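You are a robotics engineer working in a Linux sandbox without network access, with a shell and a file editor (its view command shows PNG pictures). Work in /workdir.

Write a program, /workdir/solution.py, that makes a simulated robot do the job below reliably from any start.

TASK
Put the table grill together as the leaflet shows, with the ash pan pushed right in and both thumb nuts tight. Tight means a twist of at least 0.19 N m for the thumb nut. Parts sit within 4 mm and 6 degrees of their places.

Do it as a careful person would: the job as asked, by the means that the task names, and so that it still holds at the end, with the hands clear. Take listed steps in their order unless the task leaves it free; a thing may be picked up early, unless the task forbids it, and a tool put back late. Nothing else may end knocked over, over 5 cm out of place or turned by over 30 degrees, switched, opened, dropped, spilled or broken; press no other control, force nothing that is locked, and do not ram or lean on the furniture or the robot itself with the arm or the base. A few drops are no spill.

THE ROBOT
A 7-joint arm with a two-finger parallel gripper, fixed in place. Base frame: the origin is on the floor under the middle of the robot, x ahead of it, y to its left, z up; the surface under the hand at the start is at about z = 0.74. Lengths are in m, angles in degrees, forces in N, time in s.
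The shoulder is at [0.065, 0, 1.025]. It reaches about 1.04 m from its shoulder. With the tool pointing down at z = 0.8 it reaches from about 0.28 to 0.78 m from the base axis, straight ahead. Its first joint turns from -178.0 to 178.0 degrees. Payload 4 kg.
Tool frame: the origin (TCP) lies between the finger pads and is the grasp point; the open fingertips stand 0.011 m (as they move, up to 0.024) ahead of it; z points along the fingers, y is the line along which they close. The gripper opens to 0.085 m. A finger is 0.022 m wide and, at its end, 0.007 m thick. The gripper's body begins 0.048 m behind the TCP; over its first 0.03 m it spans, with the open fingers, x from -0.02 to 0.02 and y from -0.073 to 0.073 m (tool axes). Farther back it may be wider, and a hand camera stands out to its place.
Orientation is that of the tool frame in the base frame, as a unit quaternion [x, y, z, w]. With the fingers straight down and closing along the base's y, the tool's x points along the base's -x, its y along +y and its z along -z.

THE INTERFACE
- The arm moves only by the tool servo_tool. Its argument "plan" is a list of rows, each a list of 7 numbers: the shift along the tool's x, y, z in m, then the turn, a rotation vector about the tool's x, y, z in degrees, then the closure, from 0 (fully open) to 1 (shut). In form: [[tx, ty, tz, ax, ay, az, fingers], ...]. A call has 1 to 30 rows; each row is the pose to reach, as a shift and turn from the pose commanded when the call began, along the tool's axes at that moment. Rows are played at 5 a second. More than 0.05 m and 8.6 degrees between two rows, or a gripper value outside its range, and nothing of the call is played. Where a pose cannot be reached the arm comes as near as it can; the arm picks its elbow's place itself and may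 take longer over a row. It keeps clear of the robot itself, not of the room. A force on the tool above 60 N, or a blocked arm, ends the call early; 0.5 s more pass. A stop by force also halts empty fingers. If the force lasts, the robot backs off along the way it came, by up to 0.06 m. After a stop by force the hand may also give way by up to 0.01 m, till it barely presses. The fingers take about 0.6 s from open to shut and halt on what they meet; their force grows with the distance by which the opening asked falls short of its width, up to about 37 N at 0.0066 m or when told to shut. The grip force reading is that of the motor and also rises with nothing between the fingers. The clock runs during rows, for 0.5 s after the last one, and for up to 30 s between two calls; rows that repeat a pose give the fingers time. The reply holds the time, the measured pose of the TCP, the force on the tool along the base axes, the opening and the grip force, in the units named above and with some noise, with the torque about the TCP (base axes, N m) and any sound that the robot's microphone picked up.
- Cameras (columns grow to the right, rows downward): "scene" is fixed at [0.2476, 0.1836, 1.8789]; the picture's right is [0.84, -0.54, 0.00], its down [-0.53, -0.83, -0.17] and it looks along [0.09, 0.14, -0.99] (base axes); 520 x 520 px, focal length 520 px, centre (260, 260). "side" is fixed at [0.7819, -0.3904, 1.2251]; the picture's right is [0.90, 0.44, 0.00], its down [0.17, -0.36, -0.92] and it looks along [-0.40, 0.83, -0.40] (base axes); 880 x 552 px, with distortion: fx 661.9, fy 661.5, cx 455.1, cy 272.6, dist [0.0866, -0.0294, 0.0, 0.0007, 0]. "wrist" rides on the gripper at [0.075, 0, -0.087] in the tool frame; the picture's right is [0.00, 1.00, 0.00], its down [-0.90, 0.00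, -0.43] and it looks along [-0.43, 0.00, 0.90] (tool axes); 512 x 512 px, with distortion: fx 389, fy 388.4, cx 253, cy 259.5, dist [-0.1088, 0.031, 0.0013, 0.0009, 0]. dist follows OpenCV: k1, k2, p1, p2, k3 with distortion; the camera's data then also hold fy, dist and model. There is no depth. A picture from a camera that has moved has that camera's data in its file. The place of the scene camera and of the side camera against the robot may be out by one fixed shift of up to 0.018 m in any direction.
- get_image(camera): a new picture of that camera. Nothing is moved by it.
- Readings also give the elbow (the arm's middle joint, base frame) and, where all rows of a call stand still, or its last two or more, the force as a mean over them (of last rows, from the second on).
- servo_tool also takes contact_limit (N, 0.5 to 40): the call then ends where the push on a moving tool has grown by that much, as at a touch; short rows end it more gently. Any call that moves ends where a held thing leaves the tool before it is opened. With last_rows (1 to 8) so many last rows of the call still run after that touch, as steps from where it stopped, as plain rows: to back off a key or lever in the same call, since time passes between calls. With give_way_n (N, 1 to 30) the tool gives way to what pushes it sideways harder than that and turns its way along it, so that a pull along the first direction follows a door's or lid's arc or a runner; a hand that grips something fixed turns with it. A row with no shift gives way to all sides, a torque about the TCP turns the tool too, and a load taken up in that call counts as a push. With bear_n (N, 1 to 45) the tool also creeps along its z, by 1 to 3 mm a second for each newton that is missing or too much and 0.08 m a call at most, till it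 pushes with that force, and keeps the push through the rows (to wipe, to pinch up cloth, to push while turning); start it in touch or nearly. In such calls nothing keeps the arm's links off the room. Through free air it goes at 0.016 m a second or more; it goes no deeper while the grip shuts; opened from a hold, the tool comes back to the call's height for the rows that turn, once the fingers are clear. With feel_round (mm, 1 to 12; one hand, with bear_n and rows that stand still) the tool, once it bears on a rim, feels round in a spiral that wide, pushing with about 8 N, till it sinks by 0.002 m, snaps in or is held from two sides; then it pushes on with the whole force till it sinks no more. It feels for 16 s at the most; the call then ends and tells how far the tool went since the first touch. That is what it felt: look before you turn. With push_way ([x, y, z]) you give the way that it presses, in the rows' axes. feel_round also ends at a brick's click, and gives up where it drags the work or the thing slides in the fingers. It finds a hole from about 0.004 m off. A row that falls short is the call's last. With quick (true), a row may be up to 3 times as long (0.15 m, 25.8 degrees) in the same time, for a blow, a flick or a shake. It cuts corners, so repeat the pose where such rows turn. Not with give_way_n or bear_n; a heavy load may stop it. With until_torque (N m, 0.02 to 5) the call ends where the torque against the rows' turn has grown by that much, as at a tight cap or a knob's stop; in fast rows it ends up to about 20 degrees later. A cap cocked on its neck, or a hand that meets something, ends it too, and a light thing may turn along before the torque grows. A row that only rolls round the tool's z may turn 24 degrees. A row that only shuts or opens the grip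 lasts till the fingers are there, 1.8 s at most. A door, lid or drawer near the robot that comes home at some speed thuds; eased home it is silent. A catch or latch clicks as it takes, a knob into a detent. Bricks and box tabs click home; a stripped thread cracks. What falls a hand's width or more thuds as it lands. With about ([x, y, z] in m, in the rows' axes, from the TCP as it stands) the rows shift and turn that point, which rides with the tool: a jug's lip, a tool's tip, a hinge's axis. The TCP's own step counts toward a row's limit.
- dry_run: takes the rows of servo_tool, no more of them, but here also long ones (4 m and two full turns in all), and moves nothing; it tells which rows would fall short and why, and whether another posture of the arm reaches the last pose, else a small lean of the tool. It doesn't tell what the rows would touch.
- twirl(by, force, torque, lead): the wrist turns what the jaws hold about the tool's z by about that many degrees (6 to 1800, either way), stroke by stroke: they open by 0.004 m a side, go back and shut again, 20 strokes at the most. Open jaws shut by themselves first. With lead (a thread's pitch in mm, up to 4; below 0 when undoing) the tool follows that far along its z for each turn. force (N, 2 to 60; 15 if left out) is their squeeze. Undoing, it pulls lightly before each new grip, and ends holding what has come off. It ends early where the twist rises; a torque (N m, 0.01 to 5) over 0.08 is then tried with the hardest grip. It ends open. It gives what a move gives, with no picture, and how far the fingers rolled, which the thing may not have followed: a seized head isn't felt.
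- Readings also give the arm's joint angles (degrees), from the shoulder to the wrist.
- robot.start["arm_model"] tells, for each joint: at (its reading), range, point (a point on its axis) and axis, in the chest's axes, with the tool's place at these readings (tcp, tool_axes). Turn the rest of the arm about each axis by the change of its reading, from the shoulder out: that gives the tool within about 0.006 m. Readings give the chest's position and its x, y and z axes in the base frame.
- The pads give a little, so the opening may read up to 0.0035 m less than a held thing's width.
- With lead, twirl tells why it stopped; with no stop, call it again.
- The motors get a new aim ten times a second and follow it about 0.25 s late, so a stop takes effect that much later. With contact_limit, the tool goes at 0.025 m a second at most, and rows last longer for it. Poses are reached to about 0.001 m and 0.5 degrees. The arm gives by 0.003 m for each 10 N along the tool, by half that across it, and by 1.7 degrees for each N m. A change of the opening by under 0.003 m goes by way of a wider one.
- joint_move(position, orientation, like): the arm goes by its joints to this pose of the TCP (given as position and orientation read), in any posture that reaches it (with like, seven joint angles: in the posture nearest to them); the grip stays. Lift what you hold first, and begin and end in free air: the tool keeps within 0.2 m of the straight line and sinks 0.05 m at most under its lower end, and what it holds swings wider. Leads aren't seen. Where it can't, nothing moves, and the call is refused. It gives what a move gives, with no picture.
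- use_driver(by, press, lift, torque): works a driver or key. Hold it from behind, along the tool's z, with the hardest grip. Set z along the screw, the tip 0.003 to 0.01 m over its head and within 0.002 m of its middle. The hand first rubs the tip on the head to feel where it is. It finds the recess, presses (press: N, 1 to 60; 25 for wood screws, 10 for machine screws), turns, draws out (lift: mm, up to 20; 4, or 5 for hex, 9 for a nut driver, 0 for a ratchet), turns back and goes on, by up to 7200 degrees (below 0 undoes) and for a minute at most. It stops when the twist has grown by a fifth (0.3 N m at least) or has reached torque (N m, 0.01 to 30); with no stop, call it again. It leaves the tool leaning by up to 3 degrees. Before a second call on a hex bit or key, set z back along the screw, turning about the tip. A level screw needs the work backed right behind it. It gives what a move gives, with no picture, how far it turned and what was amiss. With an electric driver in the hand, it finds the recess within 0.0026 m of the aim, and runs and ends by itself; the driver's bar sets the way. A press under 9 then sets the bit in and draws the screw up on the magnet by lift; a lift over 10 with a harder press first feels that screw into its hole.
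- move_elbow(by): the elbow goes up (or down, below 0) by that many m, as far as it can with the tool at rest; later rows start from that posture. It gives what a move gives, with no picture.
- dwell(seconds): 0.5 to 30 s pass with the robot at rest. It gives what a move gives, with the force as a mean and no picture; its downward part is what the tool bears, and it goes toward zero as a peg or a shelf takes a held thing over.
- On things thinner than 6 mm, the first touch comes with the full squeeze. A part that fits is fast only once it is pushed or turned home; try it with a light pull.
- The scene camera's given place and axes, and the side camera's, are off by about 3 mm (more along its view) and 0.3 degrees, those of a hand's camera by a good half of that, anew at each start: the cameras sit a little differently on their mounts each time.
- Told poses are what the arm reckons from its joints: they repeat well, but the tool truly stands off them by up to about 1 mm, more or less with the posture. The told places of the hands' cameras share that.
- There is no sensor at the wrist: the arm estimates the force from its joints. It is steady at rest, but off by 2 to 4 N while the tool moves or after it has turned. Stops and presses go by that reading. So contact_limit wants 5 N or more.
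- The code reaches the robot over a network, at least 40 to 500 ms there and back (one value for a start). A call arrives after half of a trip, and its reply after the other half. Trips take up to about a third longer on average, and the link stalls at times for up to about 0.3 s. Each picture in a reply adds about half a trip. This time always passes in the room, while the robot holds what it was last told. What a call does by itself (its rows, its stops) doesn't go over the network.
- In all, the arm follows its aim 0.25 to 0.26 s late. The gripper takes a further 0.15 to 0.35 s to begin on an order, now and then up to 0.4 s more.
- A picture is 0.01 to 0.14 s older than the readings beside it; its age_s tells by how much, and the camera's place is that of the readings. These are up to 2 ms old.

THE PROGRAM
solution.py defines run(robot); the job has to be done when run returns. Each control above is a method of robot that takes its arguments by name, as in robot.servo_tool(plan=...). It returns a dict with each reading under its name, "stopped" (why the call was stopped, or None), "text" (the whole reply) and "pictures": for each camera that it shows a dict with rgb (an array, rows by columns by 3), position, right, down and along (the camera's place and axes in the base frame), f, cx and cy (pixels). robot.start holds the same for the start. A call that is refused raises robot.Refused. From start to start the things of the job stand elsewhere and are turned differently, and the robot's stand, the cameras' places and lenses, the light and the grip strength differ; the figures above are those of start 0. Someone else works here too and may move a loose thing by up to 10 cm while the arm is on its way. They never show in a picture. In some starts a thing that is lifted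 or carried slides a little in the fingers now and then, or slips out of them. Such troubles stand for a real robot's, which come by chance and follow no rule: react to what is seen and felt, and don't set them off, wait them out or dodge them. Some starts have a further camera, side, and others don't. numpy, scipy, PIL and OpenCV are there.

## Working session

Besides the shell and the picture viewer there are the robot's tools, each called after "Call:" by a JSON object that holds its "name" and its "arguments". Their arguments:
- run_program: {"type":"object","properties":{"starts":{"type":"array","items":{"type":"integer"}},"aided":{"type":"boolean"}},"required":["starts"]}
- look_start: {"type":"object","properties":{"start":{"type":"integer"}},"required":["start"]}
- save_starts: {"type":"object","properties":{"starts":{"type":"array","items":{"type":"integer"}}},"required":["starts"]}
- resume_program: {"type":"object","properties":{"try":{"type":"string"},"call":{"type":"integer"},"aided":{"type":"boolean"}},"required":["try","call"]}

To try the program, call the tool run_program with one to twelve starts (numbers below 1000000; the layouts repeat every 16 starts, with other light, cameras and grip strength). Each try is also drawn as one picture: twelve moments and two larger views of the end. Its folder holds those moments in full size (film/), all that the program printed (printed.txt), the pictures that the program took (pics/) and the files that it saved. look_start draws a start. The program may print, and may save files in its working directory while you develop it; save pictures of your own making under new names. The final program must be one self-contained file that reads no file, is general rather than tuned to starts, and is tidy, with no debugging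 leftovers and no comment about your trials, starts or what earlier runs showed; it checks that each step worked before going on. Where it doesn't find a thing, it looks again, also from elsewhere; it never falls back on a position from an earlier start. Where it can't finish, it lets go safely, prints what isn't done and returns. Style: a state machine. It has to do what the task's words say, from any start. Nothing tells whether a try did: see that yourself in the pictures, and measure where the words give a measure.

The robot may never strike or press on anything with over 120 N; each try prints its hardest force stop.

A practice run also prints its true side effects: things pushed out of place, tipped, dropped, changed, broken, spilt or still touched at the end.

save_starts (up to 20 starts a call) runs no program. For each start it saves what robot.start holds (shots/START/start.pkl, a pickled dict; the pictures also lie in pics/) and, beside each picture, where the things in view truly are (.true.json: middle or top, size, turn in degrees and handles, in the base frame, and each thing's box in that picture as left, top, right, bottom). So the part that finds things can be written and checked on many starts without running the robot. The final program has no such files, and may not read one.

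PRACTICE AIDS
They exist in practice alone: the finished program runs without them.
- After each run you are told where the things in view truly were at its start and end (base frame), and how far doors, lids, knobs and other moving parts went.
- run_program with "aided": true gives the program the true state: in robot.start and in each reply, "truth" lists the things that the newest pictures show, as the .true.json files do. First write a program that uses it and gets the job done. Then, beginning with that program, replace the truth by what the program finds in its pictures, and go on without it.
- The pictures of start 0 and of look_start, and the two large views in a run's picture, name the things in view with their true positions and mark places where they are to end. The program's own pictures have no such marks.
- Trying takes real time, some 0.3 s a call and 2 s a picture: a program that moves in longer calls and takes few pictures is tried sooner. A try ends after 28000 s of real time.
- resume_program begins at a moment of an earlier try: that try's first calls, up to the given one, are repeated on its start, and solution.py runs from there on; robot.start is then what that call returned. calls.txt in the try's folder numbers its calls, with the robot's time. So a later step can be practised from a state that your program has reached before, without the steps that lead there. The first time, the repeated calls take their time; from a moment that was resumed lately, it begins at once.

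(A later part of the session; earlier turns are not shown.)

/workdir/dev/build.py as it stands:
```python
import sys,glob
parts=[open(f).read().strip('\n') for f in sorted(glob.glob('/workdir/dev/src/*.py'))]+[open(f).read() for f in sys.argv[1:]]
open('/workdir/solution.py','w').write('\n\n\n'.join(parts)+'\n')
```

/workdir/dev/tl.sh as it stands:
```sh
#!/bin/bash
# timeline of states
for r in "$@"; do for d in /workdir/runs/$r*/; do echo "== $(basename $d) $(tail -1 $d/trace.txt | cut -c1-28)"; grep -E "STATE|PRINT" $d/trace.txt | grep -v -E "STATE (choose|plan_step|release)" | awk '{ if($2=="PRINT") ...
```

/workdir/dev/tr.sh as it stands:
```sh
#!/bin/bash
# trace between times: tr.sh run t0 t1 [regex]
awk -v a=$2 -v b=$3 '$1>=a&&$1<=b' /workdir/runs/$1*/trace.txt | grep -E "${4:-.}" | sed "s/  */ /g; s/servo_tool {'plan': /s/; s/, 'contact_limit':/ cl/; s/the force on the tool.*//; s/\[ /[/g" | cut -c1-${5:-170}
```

```bash
cd /workdir/dev; cat src/f_plan.py
```

```text
# --------------------------------------------------------------------- planning

APPROACH, RETREAT = 0.085, 0.06
FIRST_ROLL = 60


def backed_off(tool, distance=APPROACH):
    return tool @ shift(z=-distance)


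def effort(*poses):
    """A price for the hardest of some tool poses; infinite out of reach."""
    worst = np.max([strain(pose) for pose in poses], axis=0)
    return np.where(worst < 0.95, 1.5 * worst ** 2, np.inf)


def hand_gap(tool, opening, shape, pose):
    return gap(hand_shape(round(opening / MM)), tool, shape, pose)


@functools.lru_cache(maxsize=None)
def seatings(kind, index):
    """The grips that fit into the box at a seat, each with the part's pose in the box."""
    earlier = [(FIRE_BOX, np.eye(4))] + [
        (other.shape, place) for other in STEPS[:STEPS.index(kind)] for place in other.seats]
    return [(grip, place) for grip in kind.fitting for place in Thing(kind, kind.seats[index]).twins()
            if all(hand_gap(raised(place, kind.short) @ grip.pose, grip.width + LETTING_GO, *other) > MM
                   for other in earlier)]


def rectangle_gap(points, half, front, back):
    """How far points (complex numbers) are outside a rectangle of the box's frame."""
    x, y = np.abs(points.real) - half, np.maximum(front - points.imag, points.imag - back)
    return np.hypot(np.maximum(x, 0), np.maximum(y, 0)) + np.minimum(np.maximum(x, y), 0)


def level_poses(places):
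    """Poses on the table for an array of x, y and yaw."""
    poses = np.tile(np.eye(4), (*places.shape[:-1], 1, 1))
    cos, sin = np.cos(np.radians(places[..., 2])), np.sin(np.radians(places[..., 2]))
    poses[..., 0, 0], poses[..., 0, 1], poses[..., 1, 0], poses[..., 1, 1] = cos, -sin, sin, cos
    poses[..., :2, 3], poses[..., 2, 3] = places[..., :2], TABLE
    return poses


def seen_from(places, points):
    """Points of the table as complex numbers in the frames at an array of x, y and yaw."""
    origins, turned = places[..., :1] + 1j * places[..., 1:2], np.exp(-1j * np.radians(places[..., 2:]))
    return (np.complex64(points @ [1, 1j]) - np.complex64(origins)) * np.complex64(turned)


def hindrance(ways, thing, margin):
    """For ways of the box: whether a thing is in the way of it or of the pan, and how cramped it ends."""
    outline = thing.footprint(below=0.01 if thing.kind is LEAFLET else 1)
    local = seen_from(ways, np.vstack([outline, thing.pose[:2, 3]]))
    body = rectangle_gap(local, 0.105, -0.06, 0.068).min(-1)
    blocked = body.min(-1) < np.minimum(margin, body[..., 0] - 0.001)
    corners = moved(thing.pose, thing.shape.corners)
    tall = corners[corners[..., 2].max(1) > TABLE + 0.019].reshape(-1, 3)
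    if thing.kind is not ASH_PAN and len(tall):
        length = 0.37 if tall[:, 2].max() > TABLE + 0.035 else 0.25
        end = seen_from(ways[..., -1, :], outline if thing.kind is LEAFLET else outline_of(tall[:, :2]))
        blocked |= np.minimum(rectangle_gap(end, 0.075, -0.2, 0), rectangle_gap(end, 0.04, -length, 0)).min(-1) < margin
    end = local[..., -1, :]
    room = np.minimum(rectangle_gap(end, 0.105, -0.06, 0.068), rectangle_gap(end, 0.19, -0.03, 0.03))
    if thing.kind is LEAFLET:
        brackets = rectangle_gap(local, 0.168, -0.018, 0.018).min(-1)
        blocked |= brackets.min(-1) < np.minimum(0.004, brackets[..., 0] - 0.001)
        return blocked, np.clip(1 - room.min(-1) / 0.06, 0, 1) * 3
    return blocked, np.clip(1 - room[..., -1] / 0.085, 0, 1) * 2


class Scene:
    """What is known to stand on the table, and what the hand can do among it."""

    def __init__(self):
        self.things = []
        self.box = self.table = self.box_way = None
        self.slides, self.failed_grasps = 0, []

    def others(self, thing):
        return [other for other in self.things if other is not thing]

    def without(self, thing):
        scene = copy.copy(self)
        scene.things = self.others(thing)
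        return scene

    def outline_table(self, chart):
        """The table is sure to be under all things, and between them where no floor is seen."""
        points = np.vstack([thing.footprint(below=0.01) for thing in self.things])
        for leaflet in (thing for thing in self.things if thing.kind is LEAFLET):
            axes = turn("z", yaw_of(leaflet.pose))[:2, :2]
            cells, spans = chart.cells[chart.bare], points @ axes
            inside = ((cells @ axes > spans.min(0)) & (cells @ axes < spans.max(0))).all(1)
            points = np.vstack([points, cells[inside]])
        self.table = outline_of(points)

    def loose(self, kind=None):
        return [thing for thing in self.things if thing.kind.seats and not thing.seated and kind in (None, thing.kind)]

    def clear(self, shape, pose, ignored=None, extra=0.0, fitting=False):
        """Whether a shape at this pose keeps its distance from the table and from things; less so when fitting."""
        if moved(pose, shape.points)[:, 2].min() < TABLE + MM + extra:
            return False
        return all(gap(shape, pose, thing.shape, thing.pose) > extra + (
            MM if fitting and thing.seated else thing.kind.berth) for thing in self.others(ignored))

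    def hand_clear(self, tool, opening, ignored=None, extra=0.0, fitting=False):
        return self.clear(hand_shape(round(opening / MM)), tool, ignored, extra, fitting)

    def hand_can_rise(self, tool, opening):
        """Whether nothing of the grill hangs over the hand."""
        return all(hand_gap(raised(tool, height), opening, other.shape, other.pose) > other.kind.berth
                   for height in np.arange(0.02, 0.13, 0.02) for other in self.things if other.seated)

    def can_pick(self, thing, grip, tool):
        return (all(self.hand_clear(backed_off(tool, back), grip.opening, thing) and
                    hand_gap(backed_off(tool, back), grip.opening, thing.shape, thing.pose) > MM
                    for back in (0, 0.025, 0.055, APPROACH))
                and self.hand_clear(tool, grip.width, thing) and self.hand_can_rise(backed_off(tool), grip.opening))

    def can_set_down(self, thing, tool, opening):
        """Whether the hand can come down to a pose, open and draw back."""
        return (all(self.hand_clear(backed_off(tool, back), opening, thing) for back in (0, 0.03, RETREAT))
                and all(self.hand_can_rise(pose, opening) for pose in (tool, backed_off(tool, RETREAT))))

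    def pickups(self, thing, choice, pose=None):
        """Ways to take a thing that are in reach, as (cost, grip, its pose, roll), cheapest first."""
        ways = [(grip, twin, roll) for grip in choice for twin in thing.equals(pose) for roll in thing.kind.rolls[grip]]
        tools = np.array([twin @ grip.rolled(roll) for grip, twin, roll in ways]).reshape(-1, 4, 4)
        costs = effort(tools, backed_off(tools, 0.03)) + np.abs(posture(tools)[2]) / 400
        for failed in self.failed_grasps:
            change = np.abs(inv(failed) @ tools)
            costs += 2.5 * ((change[:, :3, 3].max(1) < 0.015) & (change[:, 1, 1] > 0.9) & (change[:, 2, 2] > 0.95))
        options = [(cost + way[0].cost + abs(way[2]) / 7, *way) for cost, way in zip(costs, ways) if cost < np.inf]
        return sorted(options, key=lambda option: option[0])

    def pickup(self, thing, choice):
        """The cheapest way to take a thing with the hand clear of the rest, or None; grips may have prices."""
        options = [(cost + (choice[grip] if isinstance(choice, dict) else 0), grip, twin, roll)
                   for cost, grip, twin, roll in self.pickups(thing, choice)]
        for cost, grip, twin, roll in sorted(options, key=lambda option: option[0]):
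            if self.can_pick(thing, grip, twin @ grip.rolled(roll)):
                return cost, grip, twin, roll
        return None

    def way_out(self, thing, tool, opening):
        """The shortest level step that takes a gripped part out from under the box's brackets and handles."""
        def free_above(step):
            return self.hand_can_rise(shift(*step) @ tool, opening) and all(
                gap(thing.shape, shift(*step + height * UP) @ thing.pose, other.shape, other.pose) > other.kind.berth
                for height in np.arange(0.012, 0.13, 0.012) for other in self.things if other.seated)

        def free_way(step):
            return all(strain(move @ tool) < 1 and self.hand_clear(move @ tool, opening, thing, -MM)
                       and self.clear(thing.shape, move @ thing.pose, thing)
                       for move in (shift(*share * step + 0.002 * UP) for share in (0.5, 1)))

        steps = [distance * heading(angle) for distance in (0.02, 0.04, 0.07) for angle in range(0, 360, 45)]
        if free_above(0 * UP):
            return 0 * UP
        return next((step for step in steps if free_way(step) and free_above(1.3 * step) and free_above(step)), 0 * UP)

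    def seating_cost(self, thing, place, held, opening):
        """The price of putting a part, held like this, at a pose in the box; infinite if it can't be done."""
        kind = thing.kind
        tools = [self.box.pose @ shift(*offset) @ place @ inv(held) for offset in (kind.short * UP, kind.entry)]
        if not all(self.hand_clear(tool, opening, thing, -0.5 * MM, True) for tool in tools):
            return np.inf
        roll = posture(tools[0])[2]
        return float(effort(*tools)) + (abs(roll - FIRST_ROLL) / 60 if kind is THUMB_NUT else abs(roll) / 400)

    def usable_grips(self, thing, index):
        """The grips with which a part can be seated, with their prices."""
        prices = {}
        for grip, place in seatings(thing.kind, index):
            cost = self.seating_cost(thing, place, inv(grip.pose), grip.width + LETTING_GO)
            if cost < prices.get(grip, np.inf):
                prices[grip] = cost
        return prices

    def relocation(self, thing, *wanted):
        """A move to a free spot, as (thing, its grip, the first of the wanted choices of grips that the spot allows)."""
        pickups = [self.pickup(thing, [grip for grip in thing.kind.grips if grip.lean == lean])
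                   for lean in {grip.lean for grip in thing.kind.grips}]
        for choice in wanted:
            for _, grip, _, _ in sorted(filter(None, pickups), key=lambda pickup: pickup[0]):
                if self.free_spot(thing, inv(grip.pose), grip.opening, choice) is not None:
                    return thing, [grip], choice
        return None

    def first_move(self, parts, wanted):
        """A move that lets one of the parts be taken with a wanted grip: its own, else that of a neighbour."""
        neighbours = sorted((other for other in self.loose() if other not in parts),
                            key=lambda other: min(apart(other.pose, part.pose)[0] for part in parts))
        moves = itertools.chain(
            (self.relocation(part, wanted) for part in parts),
            (self.relocation(other, other.kind.fitting, other.kind.grips) for other in neighbours[:4]
             if any(self.without(other).relocation(part, wanted) for part in parts)))
        return next(filter(None, moves), None)

    def righting(self, thing):
        """A move by which a toppled part is turned by a quarter and set down."""
        for _, grip, twin, roll in self.pickups(thing, thing.kind.fitting):
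            if (self.can_pick(thing, grip, twin @ grip.rolled(roll))
                    and self.righting_spot(thing, inv(grip.pose), grip.opening) is not None):
                return thing, [grip], thing.kind.fitting
        return None

    def righting_spot(self, thing, held, opening):
        after = Thing(thing.kind.becomes, thing.pose)
        return self.without(thing).best_spot(after, thing.kind.righted(held), opening, after.kind.fitting)

    def best_spot(self, thing, held, opening, wanted):
        """A free spot that allows a wanted grip, else one that allows any."""
        spot = self.free_spot(thing, held, opening, wanted)
        return self.free_spot(thing, held, opening, thing.kind.grips) if spot is None else spot

    def free_spot(self, thing, held, opening, wanted):
        """A pose on the table where the held part can be set down and taken up with a wanted grip."""
        near = thing.pose[:2, 3]
        low, high = self.table.min(0), self.table.max(0)
        places = np.array(list(itertools.product(*(np.arange(a, b, 0.025) for a, b in zip(low, high)), range(0, 360, 20))))
        places = places[depth_inside(self.table, places[:, :2]) > 0.015]
        poses = level_poses(places)
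        tools = poses @ inv(held)
        costs = effort(tools, raised(tools, 0.05)) + 4 * norm(places[:, :2] - near, axis=1)
        costs += 25 * np.maximum(0.07 - depth_inside(self.table, places[:, :2]), 0)
        twins = thing.equals(np.eye(4))
        costs += np.min([effort(poses @ twin @ grip.pose) + grip.cost
                         for grip in wanted for twin in twins[::max(len(twins) // 2, 1)]], axis=0)
        outline = thing.footprint(np.eye(4))
        outlines = outline @ poses[:, :2, :2].transpose(0, 2, 1) + places[:, None, :2]
        costs[depth_inside(self.table, outlines).min(1) < 0] = np.inf
        for other in self.others(thing):
            inside = -depth_inside(other.footprint(below=1), outlines).max(1)
            around = other.footprint(below=1).mean(0) - places[:, :2]
            covered = depth_inside(outline, np.einsum("nji,nj->ni", poses[:, :2, :2], around)) > 0
            room = 0.06 if other.kind in (BOX, LEAFLET) else 0.04
            costs += np.where((inside < 0.015) | covered, np.inf, 30 * np.maximum(room - inside, 0))
        spots = (k for k in np.argsort(costs)[:np.isfinite(costs).sum()]
                 if self.box_way is None or not hindrance(self.box_way, Thing(thing.kind, poses[k]), 0.02)[0])
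        for k in itertools.islice(spots, 400):
            if self.can_set_down(thing, tools[k], opening) and any(
                    self.can_take_at(thing, poses[k], grip, twin) for _, grip, twin, roll in
                    self.pickups(thing, wanted, poses[k])[:6] if not roll):
                return poses[k]
        return None

    def can_take_at(self, thing, pose, grip, twin):
        before, thing.pose = thing.pose, pose
        possible = self.can_pick(thing, grip, twin @ grip.pose)
        thing.pose = before
        return possible

    def box_plans(self):
        """Ways to slide the box to where all can be fitted, as (cost, way, grip, things in the way), best first."""
        start = np.r_[self.box.pose[:2, 3], yaw_of(self.box.pose)]
        shifts = np.arange(-6, 7) * 0.03
        moves = np.array(list(itertools.product(shifts, shifts, np.arange(-15, 16) * 10.0)))
        poses = level_poses(start + moves)
        feet = poses[:, :2, :2] @ [[0.09, 0.09, -0.09, -0.09], [0.05, -0.05, 0.05, -0.05]] + poses[:, :2, 3:]
        kept = (depth_inside(self.table, feet.transpose(0, 2, 1)).min(1) > 0.005) | ~moves.any(1)
        moves, poses = moves[kept], poses[kept]
        costs = (2.0 + 2.0 * self.slides) * moves.any(1) + 10 * norm(moves[:, :2], axis=1) + np.abs(moves[:, 2]) / 90
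        for kind in STEPS:
            for index in range(len(kind.seats)):
                costs += np.min([effort(poses @ place @ grip.pose, poses @ shift(*kind.entry) @ place @ grip.pose)
                                 + grip.cost for grip, place in seatings(kind, index)], axis=0)
                kept = costs < np.inf
                moves, poses, costs = moves[kept], poses[kept], costs[kept]
        share = np.linspace(0, 1, 17)
        early, late = np.minimum(2 * share, 1), np.maximum(2 * share - 1, 0)
        orders = np.array([[share, share, share], [early, early, late], [late, late, early]]).transpose(0, 2, 1)
        ways = (start + moves[:, None, None] * orders).reshape(-1, len(share), 3)
        costs = (costs[:, None] + [0, 0.2, 0.2]).ravel()
        blockers, margins = {}, np.repeat(np.where(moves.any(1), 0.016, 0.005), len(orders))
        for thing in self.others(self.box):
            blockers[thing], cramped = hindrance(ways, thing, margins)
            costs += cramped + np.where(blockers[thing], np.inf if thing.kind is LEAFLET else thing.burden, 0)
        for k in np.argsort(costs)[:np.isfinite(costs).sum()]:
            in_the_way = [thing for thing, blocked in blockers.items() if blocked[k]]
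            grip = self.box_grip(ways[k]) if np.ptp(ways[k], axis=0).any() else None
            if grip or not np.ptp(ways[k], axis=0).any():
                yield costs[k], ways[k], grip, in_the_way

    def box_plan(self):
        """Of the best few plans, the one that leaves the fewest parts out of the hand's reach."""
        rated = []
        for cost, way, grip, in_the_way in itertools.islice(self.box_plans(), 0, 60, 3):
            after, pose = Scene(), level_poses(way)[-1]
            after.things = [Thing(BOX, pose), *(thing for thing in self.things if thing.kind is LEAFLET)]
            shut_in = []
            for kind in STEPS:
                shut_in += [thing for thing in self.loose(kind) if thing not in in_the_way
                            and grip and not after.pickup(thing, kind.grips)]
                after.things += [Thing(kind, pose @ place) for place in kind.seats]
            rated.append((cost + sum(thing.burden for thing in shut_in), way, grip, in_the_way + shut_in))
            if not shut_in:
                break
        if not rated:
            raise Trouble("there is no place for the fire box")
        return min(rated, key=lambda plan: plan[0])[1:]

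    def box_grip(self, way):
        """The grip by which the box can be led along a way, or None."""
        options = []
        for grip in BOX.grips:
            tools = level_poses(way) @ grip.pose
            cost = effort(*tools, backed_off(tools[0], 0.04), backed_off(tools[-1], 0.04)) + grip.cost
            if cost < np.inf and np.abs(np.diff(posture(tools)[2])).max() < 90 and all(
                    self.hand_clear(tool, grip.opening, self.box) for tool in tools[::4]):
                options.append((cost, grip))
        return min(options, key=lambda option: option[0])[1] if options else None

    def route(self, start, roll, goal, opening, thing=None, held=None):
        """The lowest way from one tool pose to another that keeps hand and load clear, as legs."""
        def free(way, extra):
            return all(self.hand_clear(tool, opening, thing, extra) and
                       (held is None or self.clear(thing.shape, tool @ held, thing, extra)) for tool in way)

        lowest = min(max(start[2, 3], goal[2, 3]), TABLE + 0.24)
        for height, widest in itertools.product(np.arange(lowest, TABLE + 0.34, 0.03), (0.7, 0.55)):
            ends = [within_reach(raised(pose, max(height - pose[2, 3], 0))) for pose in (start, goal)]
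            way = swing(*ends, roll, widest)
            if free(way, 0.012):
                break
        legs = [straight(start, ends[0]), way, straight(ends[1], goal)]
        return [leg for leg in legs if len(leg) > 9 or apart(leg[0], leg[-1])[0] > 0.002]
```

```bash
cd /workdir/dev; cp -r src src_021; python3 build.py x_debug.py; python3 -c "import ast;ast.parse(open('/workdir/solution.py').read())"; grep -c x_exp /workdir/solution.py
```

```text
0
```

Call:
{"name": "run_program", "arguments": {"starts": [76,77,78,79,80,81,82,83,84,85]}}

```text
start 76: the program ran to its end; ended at 1067 s after 313 calls; force stops 0; side effects: none; picture: runs/021_start76/film.png
truly, at the start (base frame, m): grill fire box middle [0.606, 0.147, 0.801], turned -93.0 degrees; ash pan middle [0.619, -0.153, 0.754], turned -70.0 degrees; coal grate middle [0.516, 0.506, 0.753], turned 19.0 degrees; cooking grid middle [0.702, 0.503, 0.754], turned -101.0 degrees; wind shield middle [0.845, -0.05, 0.787], turned 128.0 degrees; fire brick middle [0.432, 0.363, 0.763], turned -88.0 degrees; grill handle middle [0.413, 0.641, 0.752], turned -93.0 degrees; fire brick middle [0.425, -0.284, 0.763], turned 32.0 degrees; grill handle middle [0.433, -0.148, 0.752], turned -11.0 degrees; thumb nut middle [0.471, 0.237, 0.748], turned 30.0 degrees; thumb nut middle [0.435, 0.142, 0.748], turned 61.0 degrees
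truly, at the end (base frame, m): grill fire box middle [0.602, 0.146, 0.801], turned -104.0 degrees; ash pan middle [0.58, 0.151, 0.776], turned -104.0 degrees; coal grate middle [0.598, 0.146, 0.803], turned -104.0 degrees; cooking grid middle [0.598, 0.146, 0.85], turned -104.0 degrees; wind shield middle [0.643, 0.136, 0.862], turned -104.0 degrees; fire brick middle [0.62, 0.231, 0.813], turned -103.0 degrees; grill handle middle [0.563, 0.006, 0.857], turned -104.0 degrees; fire brick middle [0.578, 0.062, 0.813], turned 76.0 degrees; grill handle middle [0.633, 0.288, 0.857], turned 77.0 degrees; thumb nut middle [0.566, 0.018, 0.857], turned 56.0 degrees; thumb nut middle [0.629, 0.275, 0.857], turned 87.0 degrees; table grill leaflet middle [0.899, 0.325, 0.873], turned -87.0 degrees
line_up: the arm was stopped: stopped in row 15: the held thing left the tool; the commanded pose is now the measured one
The grill is put together.

start 77: the program ran to its end; ended at 1158 s after 329 calls; force stops 0; side effects: none; picture: runs/021_start77/film.png
truly, at the start (base frame, m): grill fire box middle [0.366, 0.539, 0.801], turned -60.0 degrees; ash pan middle [0.562, 0.33, 0.754], turned -33.0 degrees; coal grate middle [0.109, 0.706, 0.753], turned -45.0 degrees; cooking grid middle [0.232, 0.822, 0.754], turned -40.0 degrees; wind shield middle [0.591, 0.06, 0.787], turned 174.0 degrees; fire brick middle [-0.052, 0.757, 0.763], turned -7.0 degrees; grill handle middle [0.029, 0.596, 0.752], turned 109.0 degrees; fire brick middle [0.203, 0.396, 0.763], turned 67.0 degrees; grill handle middle [0.469, 0.196, 0.752], turned -158.0 degrees; thumb nut middle [0.081, 0.482, 0.748], turned -110.0 degrees; thumb nut middle [0.281, 0.41, 0.748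], turned -179.0 degrees
truly, at the end (base frame, m): grill fire box middle [0.36, 0.508, 0.801], turned 1.0 degrees; ash pan middle [0.361, 0.485, 0.776], turned 0.0 degrees; coal grate middle [0.361, 0.504, 0.803], turned 0.0 degrees; cooking grid middle [0.359, 0.503, 0.85], turned 0.0 degrees; wind shield middle [0.359, 0.549, 0.862], turned 0.0 degrees; fire brick middle [0.274, 0.503, 0.813], turned 1.0 degrees; grill handle middle [0.215, 0.502, 0.857], turned -179.0 degrees; fire brick middle [0.446, 0.504, 0.813], turned 0.0 degrees; grill handle middle [0.505, 0.504, 0.857], turned 1.0 degrees; thumb nut middle [0.492, 0.505, 0.857], turned -100.0 degrees; thumb nut middle [0.228, 0.502, 0.857], turned -52.0 degrees; table grill leaflet middle [0.4, 0.905, 0.873], turned -45.0 degrees
The grill is put together.

start 78: the program ran to its end; ended at 954 s after 279 calls; force stops 0; side effects: none; picture: runs/021_start78/film.png
truly, at the start (base frame, m): grill fire box middle [0.359, 0.35, 0.801], turned 49.0 degrees; ash pan middle [0.547, 0.175, 0.754], turned -48.0 degrees; coal grate middle [0.081, 0.495, 0.753], turned -67.0 degrees; cooking grid middle [0.322, 0.633, 0.754], turned 125.0 degrees; wind shield middle [0.696, 0.402, 0.787], turned -163.0 degrees; fire brick middle [0.214, 0.509, 0.763], turned -131.0 degrees; grill handle middle [0.052, 0.709, 0.752], turned -33.0 degrees; fire brick middle [0.734, 0.182, 0.763], turned 165.0 degrees; grill handle middle [0.478, 0.028, 0.752], turned -66.0 degrees; thumb nut middle [0.2, 0.438, 0.748], turned 86.0 degrees; thumb nut middle [0.369, 0.189, 0.748], turned 109.0 degrees
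truly, at the end (base frame, m): grill fire box middle [0.358, 0.35, 0.801], turned 49.0 degrees; ash pan middle [0.376, 0.335, 0.776], turned 49.0 degrees; coal grate middle [0.363, 0.347, 0.803], turned 49.0 degrees; cooking grid middle [0.362, 0.347, 0.85], turned -130.0 degrees; wind shield middle [0.327, 0.377, 0.862], turned 49.0 degrees; fire brick middle [0.419, 0.413, 0.813], turned -131.0 degrees; grill handle middle [0.267, 0.237, 0.857], turned -131.0 degrees; fire brick middle [0.306, 0.281, 0.813], turned -131.0 degrees; grill handle middle [0.457, 0.457, 0.857], turned 49.0 degrees; thumb nut middle [0.448, 0.447, 0.857], turned 97.0 degrees; thumb nut middle [0.276, 0.247, 0.857], turned 110.0 degrees; table grill leaflet middle [0.458, 0.769, 0.873], turned -45.0 degrees
The grill is put together.

start 79: the program ran to its end; ended at 1023 s after 304 calls; force stops 0; side effects: none; picture: runs/021_start79/film.png
truly, at the start (base frame, m): grill fire box middle [0.393, 0.462, 0.801], turned -40.0 degrees; ash pan middle [0.572, 0.212, 0.754], turned -75.0 degrees; coal grate middle [0.059, 0.51, 0.753], turned 53.0 degrees; cooking grid middle [0.201, 0.693, 0.754], turned -43.0 degrees; wind shield middle [0.776, 0.358, 0.787], turned -96.0 degrees; fire brick middle [0.036, 0.692, 0.763], turned -162.0 degrees; grill handle middle [0.228, 0.402, 0.752], turned -149.0 degrees; fire brick middle [0.674, 0.021, 0.763], turned -57.0 degrees; grill handle middle [0.475, 0.068, 0.752], turned 143.0 degrees; thumb nut middle [0.164, 0.485, 0.748], turned -51.0 degrees; thumb nut middle [0.393, 0.306, 0.748], turned -133.0 degrees
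truly, at the end (base frame, m): grill fire box middle [0.481, 0.401, 0.801], turned -21.0 degrees; ash pan middle [0.473, 0.38, 0.776], turned -21.0 degrees; coal grate middle [0.48, 0.397, 0.803], turned -20.0 degrees; cooking grid middle [0.478, 0.396, 0.85], turned -21.0 degrees; wind shield middle [0.496, 0.441, 0.862], turned -20.0 degrees; fire brick middle [0.398, 0.427, 0.813], turned 160.0 degrees; grill handle middle [0.615, 0.346, 0.857], turned -21.0 degrees; fire brick middle [0.561, 0.366, 0.813], turned -20.0 degrees; grill handle middle [0.343, 0.447, 0.857], turned 160.0 degrees; thumb nut middle [0.356, 0.443, 0.857], turned -36.0 degrees; thumb nut middle [0.603, 0.35, 0.857], turned -98.0 degrees; table grill leaflet middle [0.473, 0.703, 0.873], turned -49.0 degrees
fetch: the fingers met something
The grill is put together.

start 80: the program ran to its end; ended at 262 s after 80 calls; force stops 0; side effects: none; picture: runs/021_start80/film.png
truly, at the start (base frame, m): grill fire box middle [0.439, 0.482, 0.801], turned -57.0 degrees; ash pan middle [0.621, 0.26, 0.754], turned 125.0 degrees; coal grate middle [0.156, 0.596, 0.753], turned -46.0 degrees; cooking grid middle [0.21, 0.745, 0.754], turned -36.0 degrees; wind shield middle [0.738, 0.431, 0.787], turned 121.0 degrees; fire brick middle [0.015, 0.653, 0.763], turned 148.0 degrees; grill handle middle [0.085, 0.501, 0.752], turned 117.0 degrees; fire brick middle [0.42, 0.148, 0.763], turned -72.0 degrees; grill handle middle [0.526, 0.104, 0.752], turned -79.0 degrees; thumb nut middle [0.318, 0.319, 0.748], turned -144.0 degrees; thumb nut middle [0.442, 0.25, 0.748], turned -138.0 degrees
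truly, at the end (base frame, m): grill fire box middle [0.439, 0.482, 0.801], turned -57.0 degrees; ash pan middle [0.696, 0.203, 0.754], turned 124.0 degrees; coal grate middle [0.156, 0.596, 0.753], turned -46.0 degrees; cooking grid middle [0.21, 0.745, 0.754], turned -36.0 degrees; wind shield middle [0.738, 0.431, 0.787], turned 121.0 degrees; fire brick middle [0.015, 0.653, 0.763], turned 148.0 degrees; grill handle middle [0.085, 0.501, 0.752], turned 117.0 degrees; fire brick middle [0.42, 0.148, 0.763], turned -72.0 degrees; grill handle middle [0.526, 0.104, 0.752], turned -79.0 degrees; thumb nut middle [0.318, 0.319, 0.748], turned -144.0 degrees; thumb nut middle [0.442, 0.25, 0.748], turned -138.0 degrees
fetch: the fingers met something
plan_step: the ash pan is out of reach
plan_step: the ash pan is out of reach
plan_step: the ash pan is out of reach
plan_step: the ash pan is out of reach
plan_step: the ash pan is out of reach
plan_step: the ash pan is out of reach
Not done: ash pan, fire brick, fire brick, coal grate, handle, handle, thumb nut, thumb nut, wind shield, cooking grid

start 81: the program ran to its end; ended at 1154 s after 324 calls; force stops 0; side effects: none; picture: runs/021_start81/film.png
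truly, at the start (base frame, m): grill fire box middle [0.487, 0.541, 0.801], turned 131.0 degrees; ash pan middle [0.656, 0.265, 0.754], turned -41.0 degrees; coal grate middle [0.381, 0.335, 0.753], turned -170.0 degrees; cooking grid middle [0.242, 0.782, 0.754], turned -50.0 degrees; wind shield middle [0.777, 0.157, 0.787], turned 69.0 degrees; fire brick middle [0.139, 0.65, 0.763], turned -48.0 degrees; grill handle middle [0.071, 0.713, 0.752], turned 175.0 degrees; fire brick middle [0.59, 0.099, 0.763], turned 96.0 degrees; grill handle middle [0.482, 0.183, 0.752], turned -53.0 degrees; thumb nut middle [0.182, 0.505, 0.748], turned -163.0 degrees; thumb nut middle [0.499, 0.283, 0.748], turned 160.0 degrees
truly, at the end (base frame, m): grill fire box middle [0.373, 0.43, 0.801], turned 11.0 degrees; ash pan middle [0.378, 0.408, 0.776], turned 11.0 degrees; coal grate middle [0.374, 0.425, 0.803], turned 11.0 degrees; cooking grid middle [0.374, 0.426, 0.85], turned 11.0 degrees; wind shield middle [0.365, 0.472, 0.862], turned 11.0 degrees; fire brick middle [0.288, 0.409, 0.813], turned 11.0 degrees; grill handle middle [0.232, 0.398, 0.857], turned -169.0 degrees; fire brick middle [0.459, 0.441, 0.813], turned -169.0 degrees; grill handle middle [0.517, 0.452, 0.857], turned 11.0 degrees; thumb nut middle [0.244, 0.401, 0.857], turned -111.0 degrees; thumb nut middle [0.504, 0.45, 0.857], turned -149.0 degrees
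The grill is put together.

start 82: the program ran to its end; ended at 1198 s after 340 calls; force stops 0; side effects: none; picture: runs/021_start82/film.png
truly, at the start (base frame, m): grill fire box middle [0.407, 0.536, 0.801], turned 132.0 degrees; ash pan middle [0.539, 0.303, 0.754], turned 45.0 degrees; coal grate middle [0.128, 0.643, 0.753], turned -45.0 degrees; cooking grid middle [0.159, 0.828, 0.754], turned 124.0 degrees; wind shield middle [0.717, 0.073, 0.787], turned 126.0 degrees; fire brick middle [-0.026, 0.788, 0.763], turned -149.0 degrees; grill handle middle [0.083, 0.516, 0.752], turned 118.0 degrees; fire brick middle [0.455, 0.116, 0.763], turned 177.0 degrees; grill handle middle [0.34, 0.373, 0.752], turned 73.0 degrees; thumb nut middle [0.275, 0.514, 0.748], turned 126.0 degrees; thumb nut middle [0.423, 0.261, 0.748], turned -80.0 degrees
truly, at the end (base frame, m): grill fire box middle [0.382, 0.426, 0.801], turned 33.0 degrees; ash pan middle [0.395, 0.407, 0.776], turned 33.0 degrees; coal grate middle [0.385, 0.422, 0.803], turned 33.0 degrees; cooking grid middle [0.385, 0.422, 0.85], turned -147.0 degrees; wind shield middle [0.359, 0.462, 0.862], turned 33.0 degrees; fire brick middle [0.312, 0.375, 0.813], turned -147.0 degrees; grill handle middle [0.506, 0.501, 0.857], turned 34.0 degrees; fire brick middle [0.457, 0.47, 0.813], turned -147.0 degrees; grill handle middle [0.263, 0.343, 0.857], turned -147.0 degrees; thumb nut middle [0.495, 0.494, 0.857], turned 161.0 degrees; thumb nut middle [0.274, 0.35, 0.857], turned -27.0 degrees; table grill leaflet middle [0.445, 0.822, 0.873], turned -48.0 degrees
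fetch: the fingers did not close on the part
The grill is put together.

start 83: the program ran to its end; ended at 1017 s after 286 calls; force stops 0; side effects: none; picture: runs/021_start83/film.png
truly, at the start (base frame, m): grill fire box middle [0.393, 0.388, 0.801], turned -46.0 degrees; ash pan middle [0.597, 0.154, 0.754], turned -11.0 degrees; coal grate middle [0.107, 0.591, 0.753], turned -35.0 degrees; cooking grid middle [0.193, 0.741, 0.754], turned 142.0 degrees; wind shield middle [0.754, 0.389, 0.787], turned 137.0 degrees; fire brick middle [-0.04, 0.649, 0.763], turned 112.0 degrees; grill handle middle [0.023, 0.48, 0.752], turned 22.0 degrees; fire brick middle [0.468, 0.093, 0.763], turned -148.0 degrees; grill handle middle [0.252, 0.286, 0.752], turned 35.0 degrees; thumb nut middle [0.144, 0.424, 0.748], turned 147.0 degrees; thumb nut middle [0.339, 0.251, 0.748], turned 105.0 degrees
truly, at the end (base frame, m): grill fire box middle [0.453, 0.418, 0.801], turned -19.0 degrees; ash pan middle [0.447, 0.396, 0.776], turned -18.0 degrees; coal grate middle [0.452, 0.414, 0.803], turned -18.0 degrees; cooking grid middle [0.453, 0.413, 0.85], turned 161.0 degrees; wind shield middle [0.467, 0.458, 0.862], turned -19.0 degrees; fire brick middle [0.369, 0.44, 0.813], turned 161.0 degrees; grill handle middle [0.59, 0.367, 0.857], turned -18.0 degrees; fire brick middle [0.536, 0.387, 0.813], turned -19.0 degrees; grill handle middle [0.314, 0.459, 0.857], turned 161.0 degrees; thumb nut middle [0.577, 0.371, 0.857], turned 131.0 degrees; thumb nut middle [0.327, 0.456, 0.857], turned -175.0 degrees; table grill leaflet middle [0.427, 0.781, 0.873], turned -45.0 degrees
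The grill is put together.

start 84: the program ran to its end; ended at 1135 s after 307 calls; force stops 0; side effects: none; picture: runs/021_start84/film.png
truly, at the start (base frame, m): grill fire box middle [0.69, 0.093, 0.801], turned 101.0 degrees; ash pan middle [0.572, -0.204, 0.754], turned -77.0 degrees; coal grate middle [0.479, 0.517, 0.753], turned 33.0 degrees; cooking grid middle [0.715, 0.433, 0.754], turned -106.0 degrees; wind shield middle [0.884, -0.125, 0.787], turned 95.0 degrees; fire brick middle [0.436, 0.239, 0.763], turned 68.0 degrees; grill handle middle [0.417, 0.333, 0.752], turned -155.0 degrees; fire brick middle [0.619, -0.404, 0.763], turned 93.0 degrees; grill handle middle [0.423, -0.294, 0.752], turned -101.0 degrees; thumb nut middle [0.445, 0.101, 0.748], turned -4.0 degrees; thumb nut middle [0.471, -0.034, 0.748], turned 71.0 degrees
truly, at the end (base frame, m): grill fire box middle [0.637, 0.056, 0.801], turned -108.0 degrees; ash pan middle [0.615, 0.062, 0.776], turned -108.0 degrees; coal grate middle [0.634, 0.056, 0.803], turned -108.0 degrees; cooking grid middle [0.633, 0.058, 0.85], turned -108.0 degrees; wind shield middle [0.677, 0.043, 0.862], turned -108.0 degrees; fire brick middle [0.606, -0.025, 0.813], turned 72.0 degrees; grill handle middle [0.587, -0.081, 0.857], turned -108.0 degrees; fire brick middle [0.659, 0.14, 0.813], turned 71.0 degrees; grill handle middle [0.677, 0.195, 0.857], turned 72.0 degrees; thumb nut middle [0.674, 0.182, 0.857], turned 29.0 degrees; thumb nut middle [0.591, -0.068, 0.857], turned 84.0 degrees; table grill leaflet middle [0.915, 0.275, 0.873], turned -89.0 degrees
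fetch: the fingers did not close on the part
The grill is put together.

start 85: the program ran to its end; ended at 933 s after 272 calls; force stops 0; side effects: none; picture: runs/021_start85/film.png
truly, at the start (base frame, m): grill fire box middle [0.551, 0.155, 0.801], turned 176.0 degrees; ash pan middle [0.586, -0.176, 0.754], turned -14.0 degrees; coal grate middle [0.551, 0.424, 0.753], turned -86.0 degrees; cooking grid middle [0.683, 0.412, 0.754], turned -90.0 degrees; wind shield middle [0.739, -0.1, 0.787], turned 105.0 degrees; fire brick middle [0.453, 0.619, 0.763], turned 10.0 degrees; grill handle middle [0.422, 0.463, 0.752], turned 135.0 degrees; fire brick middle [0.376, 0.007, 0.763], turned -7.0 degrees; grill handle middle [0.426, -0.179, 0.752], turned -73.0 degrees; thumb nut middle [0.595, 0.275, 0.748], turned 71.0 degrees; thumb nut middle [0.565, 0.015, 0.748], turned -179.0 degrees
truly, at the end (base frame, m): grill fire box middle [0.551, 0.154, 0.801], turned 176.0 degrees; ash pan middle [0.553, 0.177, 0.776], turned 176.0 degrees; coal grate middle [0.551, 0.159, 0.803], turned -4.0 degrees; cooking grid middle [0.552, 0.159, 0.85], turned 176.0 degrees; wind shield middle [0.549, 0.112, 0.862], turned 176.0 degrees; fire brick middle [0.639, 0.153, 0.813], turned -4.0 degrees; grill handle middle [0.406, 0.168, 0.857], turned 177.0 degrees; fire brick middle [0.464, 0.164, 0.813], turned -4.0 degrees; grill handle middle [0.696, 0.15, 0.857], turned -3.0 degrees; thumb nut middle [0.683, 0.15, 0.857], turned 74.0 degrees; thumb nut middle [0.42, 0.168, 0.857], turned -104.0 degrees
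The grill is put together.
```

```bash
cd /workdir/dev; ./tl.sh 021_start80 | head -40; ./tr.sh 021_start80 80 175 "." 220 | head -70
```

```text
== 021_start80  261.9 END real 581 cpu 136 
[None] 0:survey 18:calibrate 51:take_stock 51:arrange [pan] 51:fetch 
  !!96.0  fetch: the fingers met something
96:recover 97:seek 111:arrange 
  !!111.0  plan_step: the ash pan is out of reach
111:recover 123:seek 136:arrange 
  !!136.8  plan_step: the ash pan is out of reach
136:recover 149:seek 162:arrange 
  !!162.8  plan_step: the ash pan is out of reach
162:recover 175:seek 188:arrange 
  !!188.7  plan_step: the ash pan is out of reach
188:recover 203:seek 216:arrange 
  !!216.7  plan_step: the ash pan is out of reach
216:recover 232:seek 247:arrange 
  !!247.0  plan_step: the ash pan is out of reach
247:give_up 
  !!247.0  Not done: ash pan, fire brick, fire brick, coal grate, handle, handle, thumb nut, thumb nut, wind shield, cooking grid

 83.5 #24 s1} p [442.5 461.3 935.1] F [0.7 -2.7 -4. ] T-0.05 w44.4 g0 q [28 61 78 -100] | 
 88.2 #25 s20} p [669.7 293.5 852. ] F [1.5 -2.8 -1.8] T0.02 w44.4 g0 q [7 41 78 12] | 
 88.2 view 11 
 88.2 match 35 pan v [11] q0.64 n206 merit 1.08 d [0.58 -0.56 -0. -0. 0. 0.78] at [619.78 259.53 740. 124.72]
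 91.7 #27 s4} p [669.4 294. 818.4] F [1.2 -2.2 -2.5] T0.02 w44.4 g0 q [7 44 74 12] | 
 94.3 #28 s13 cl 7.0} p [670.3 294.1 788.9] F [-1.7 -1.8 1.3] T0.01 w44.4 g0 q [7 45 71 12] | stopped in row 10: 
 96.0 #29 s6 cl 7.0} p [670.8 294.8 781.8] F [-0.6 0.6 0.4] T-0.12 w44.4 g0 q [7 45 70 12] | stopped in row 6: 
 96.0 PRINT fetch: the fingers met something
 96.0 STATE recover ash pan place None grip (0, 28)
 97.8 #30 s6} p [669.7 293.8 831.2] F [0.5 -0.3 -2. ] T-0.09 w44.4 g0 q [6 43 75 12] | 
 97.8 STATE seek ash pan place None grip (0, 28)
 99.5 #31 s1} p [670. 293.7 831.1] F [1.2 1.3 -1.5] T-0.05 w85.2 g0 q [6 42 76 12] | 
 103.5 #32 s17} p [616.7 280. 1010. ] F [1.3 2.6 -1.6] T-0.19 w85.2 g0 q [-3 42 91 67] | 
 103.5 view 12 
 107.3 #34 s15} p [637.9 267.8 939.8] F [1. 1.2 -1.2] T0.05 w85.2 g0 q [10 47 83 4] | 
 107.3 view 13 
 111.0 #36 s15} p [634.6 245.5 1010.1] F [1. 1.2 -0.3] T-0.07 w85.2 g0 q [22 41 93 -61] | 
 111.0 view 14 
 111.0 match 36 pan v [13, 14, 12] q0.57 n930 merit 1.17 d [-1.05 1.78 0. 0. 0. 0.23] at [694.89 201.67 740. 124.16]
 111.0 match 37 pan v [13, 14, 12] q0.58 n931 FALLEN merit 0.80 tilt 0 d [-1.67 1.11 -0.48 0.9 0.38 -0.11] at [694.63 201.87 741.05 124.17]
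 111.0 match 38 nut v [12, 13, 14] q0.83 n338 d [-0.57 0.49 0.35 -0.03 -0. 0.02] at [440.39 249.86 740.35 14.54]
 111.0 STATE choose ash pan place None grip (0, 28)
 111.0 STATE arrange ash pan place None grip (0, 28)
 111.0 STATE plan_step ash pan place None grip 
 111.0 PRINT plan_step: the ash pan is out of reach
 111.0 STATE recover ash pan place None grip 
 123.7 #38 s6} p [634.3 244.9 1059.6] F [1. 1.2 -1. ] T-0.02 w85.2 g0 q [22 29 104 -62] | 
 123.7 STATE seek ash pan place None grip 
 124.4 #39 s1} p [634.2 245.2 1059.8] F [0.9 1.1 -1.1] T-0.03 w85.2 g0 q [22 29 104 -62] | 
 129.3 #40 s21} p [677.5 216.3 1009.8] F [1.7 2. -1. ] T-0.16 w85.2 g0 q [2 38 89 69] | 
 129.3 view 15 
 133.1 #42 s15} p [700.9 203.7 940.4] F [0.3 0.6 -0.8] T-0.03 w85.2 g0 q [13 42 82 5] | 
 133.1 view 16 
 136.8 #44 s15} p [689.3 180.1 1010.8] F [0.3 1.8 -1.4] T-0.24 w85.2 g0 q [23 38 91 -61] | 
 136.8 view 17 
 136.8 match 39 pan v [16, 15, 17] q0.56 n989 merit 1.15 d [0.08 0.16 -0. -0. 0. 0.06] at [694.71 201.65 740. 124. ]
 136.8 match 40 pan v [16, 15, 17] q0.55 n989 FALLEN merit 0.81 tilt 0 d [-1.35 1.29 -0.49 -0.11 0.3 1.09] at [694.74 201.68 740.39 123.98]
 136.8 STATE choose ash pan place None grip 
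 136.8 STATE arrange ash pan place None grip 
 136.8 STATE plan_step ash pan place None grip 
 136.8 PRINT plan_step: the ash pan is out of reach
 136.8 STATE recover ash pan place None grip 
 149.4 #46 s6} p [685.8 178.5 1059.7] F [1.1 0.8 -2.8] T-0.11 w85.2 g0 q [23 27 100 -62] | 
 149.4 STATE seek ash pan place None grip 
 150.2 #47 s1} p [685.7 178.6 1059.4] F [1.4 0.8 -2.9] T-0.11 w85.2 g0 q [23 27 100 -62] | 
 155.3 #48 s22} p [678. 215.7 1009.3] F [0.6 0.7 -1.1] T-0.03 w85.2 g0 q [3 37 90 69] | 
 155.3 view 18 
 159.0 #50 s15} p [700.8 204.3 941.6] F [0.5 0.7 0.2] T-0.09 w85.2 g0 q [16 42 81 6] | 
 159.0 view 19 
 162.8 #52 s15} p [688.3 179.8 1009.8] F [0.6 1.1 -1.4] T0.03 w85.2 g0 q [26 38 91 -60] | 
 162.8 view 20 
 162.8 match 41 pan v [19, 18, 20] q0.56 n989 merit 1.15 d [-0.08 -0.1 -0. -0. 0. 0.05] at [694.84 201.64 740. 123.99]
 162.8 match 42 pan v [19, 18, 20] q0.56 n989 FALLEN merit 0.81 tilt 1 d [-0.73 1.26 -1.24 0.32 1.4 -0.04] at [694.8 201.69 740.63 123.83]
 162.8 STATE choose ash pan place None grip 
 162.8 STATE arrange ash pan place None grip 
 162.8 STATE plan_step ash pan place None grip 
 162.8 PRINT plan_step: the ash pan is out of reach
 162.8 STATE recover ash pan place None grip 
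```

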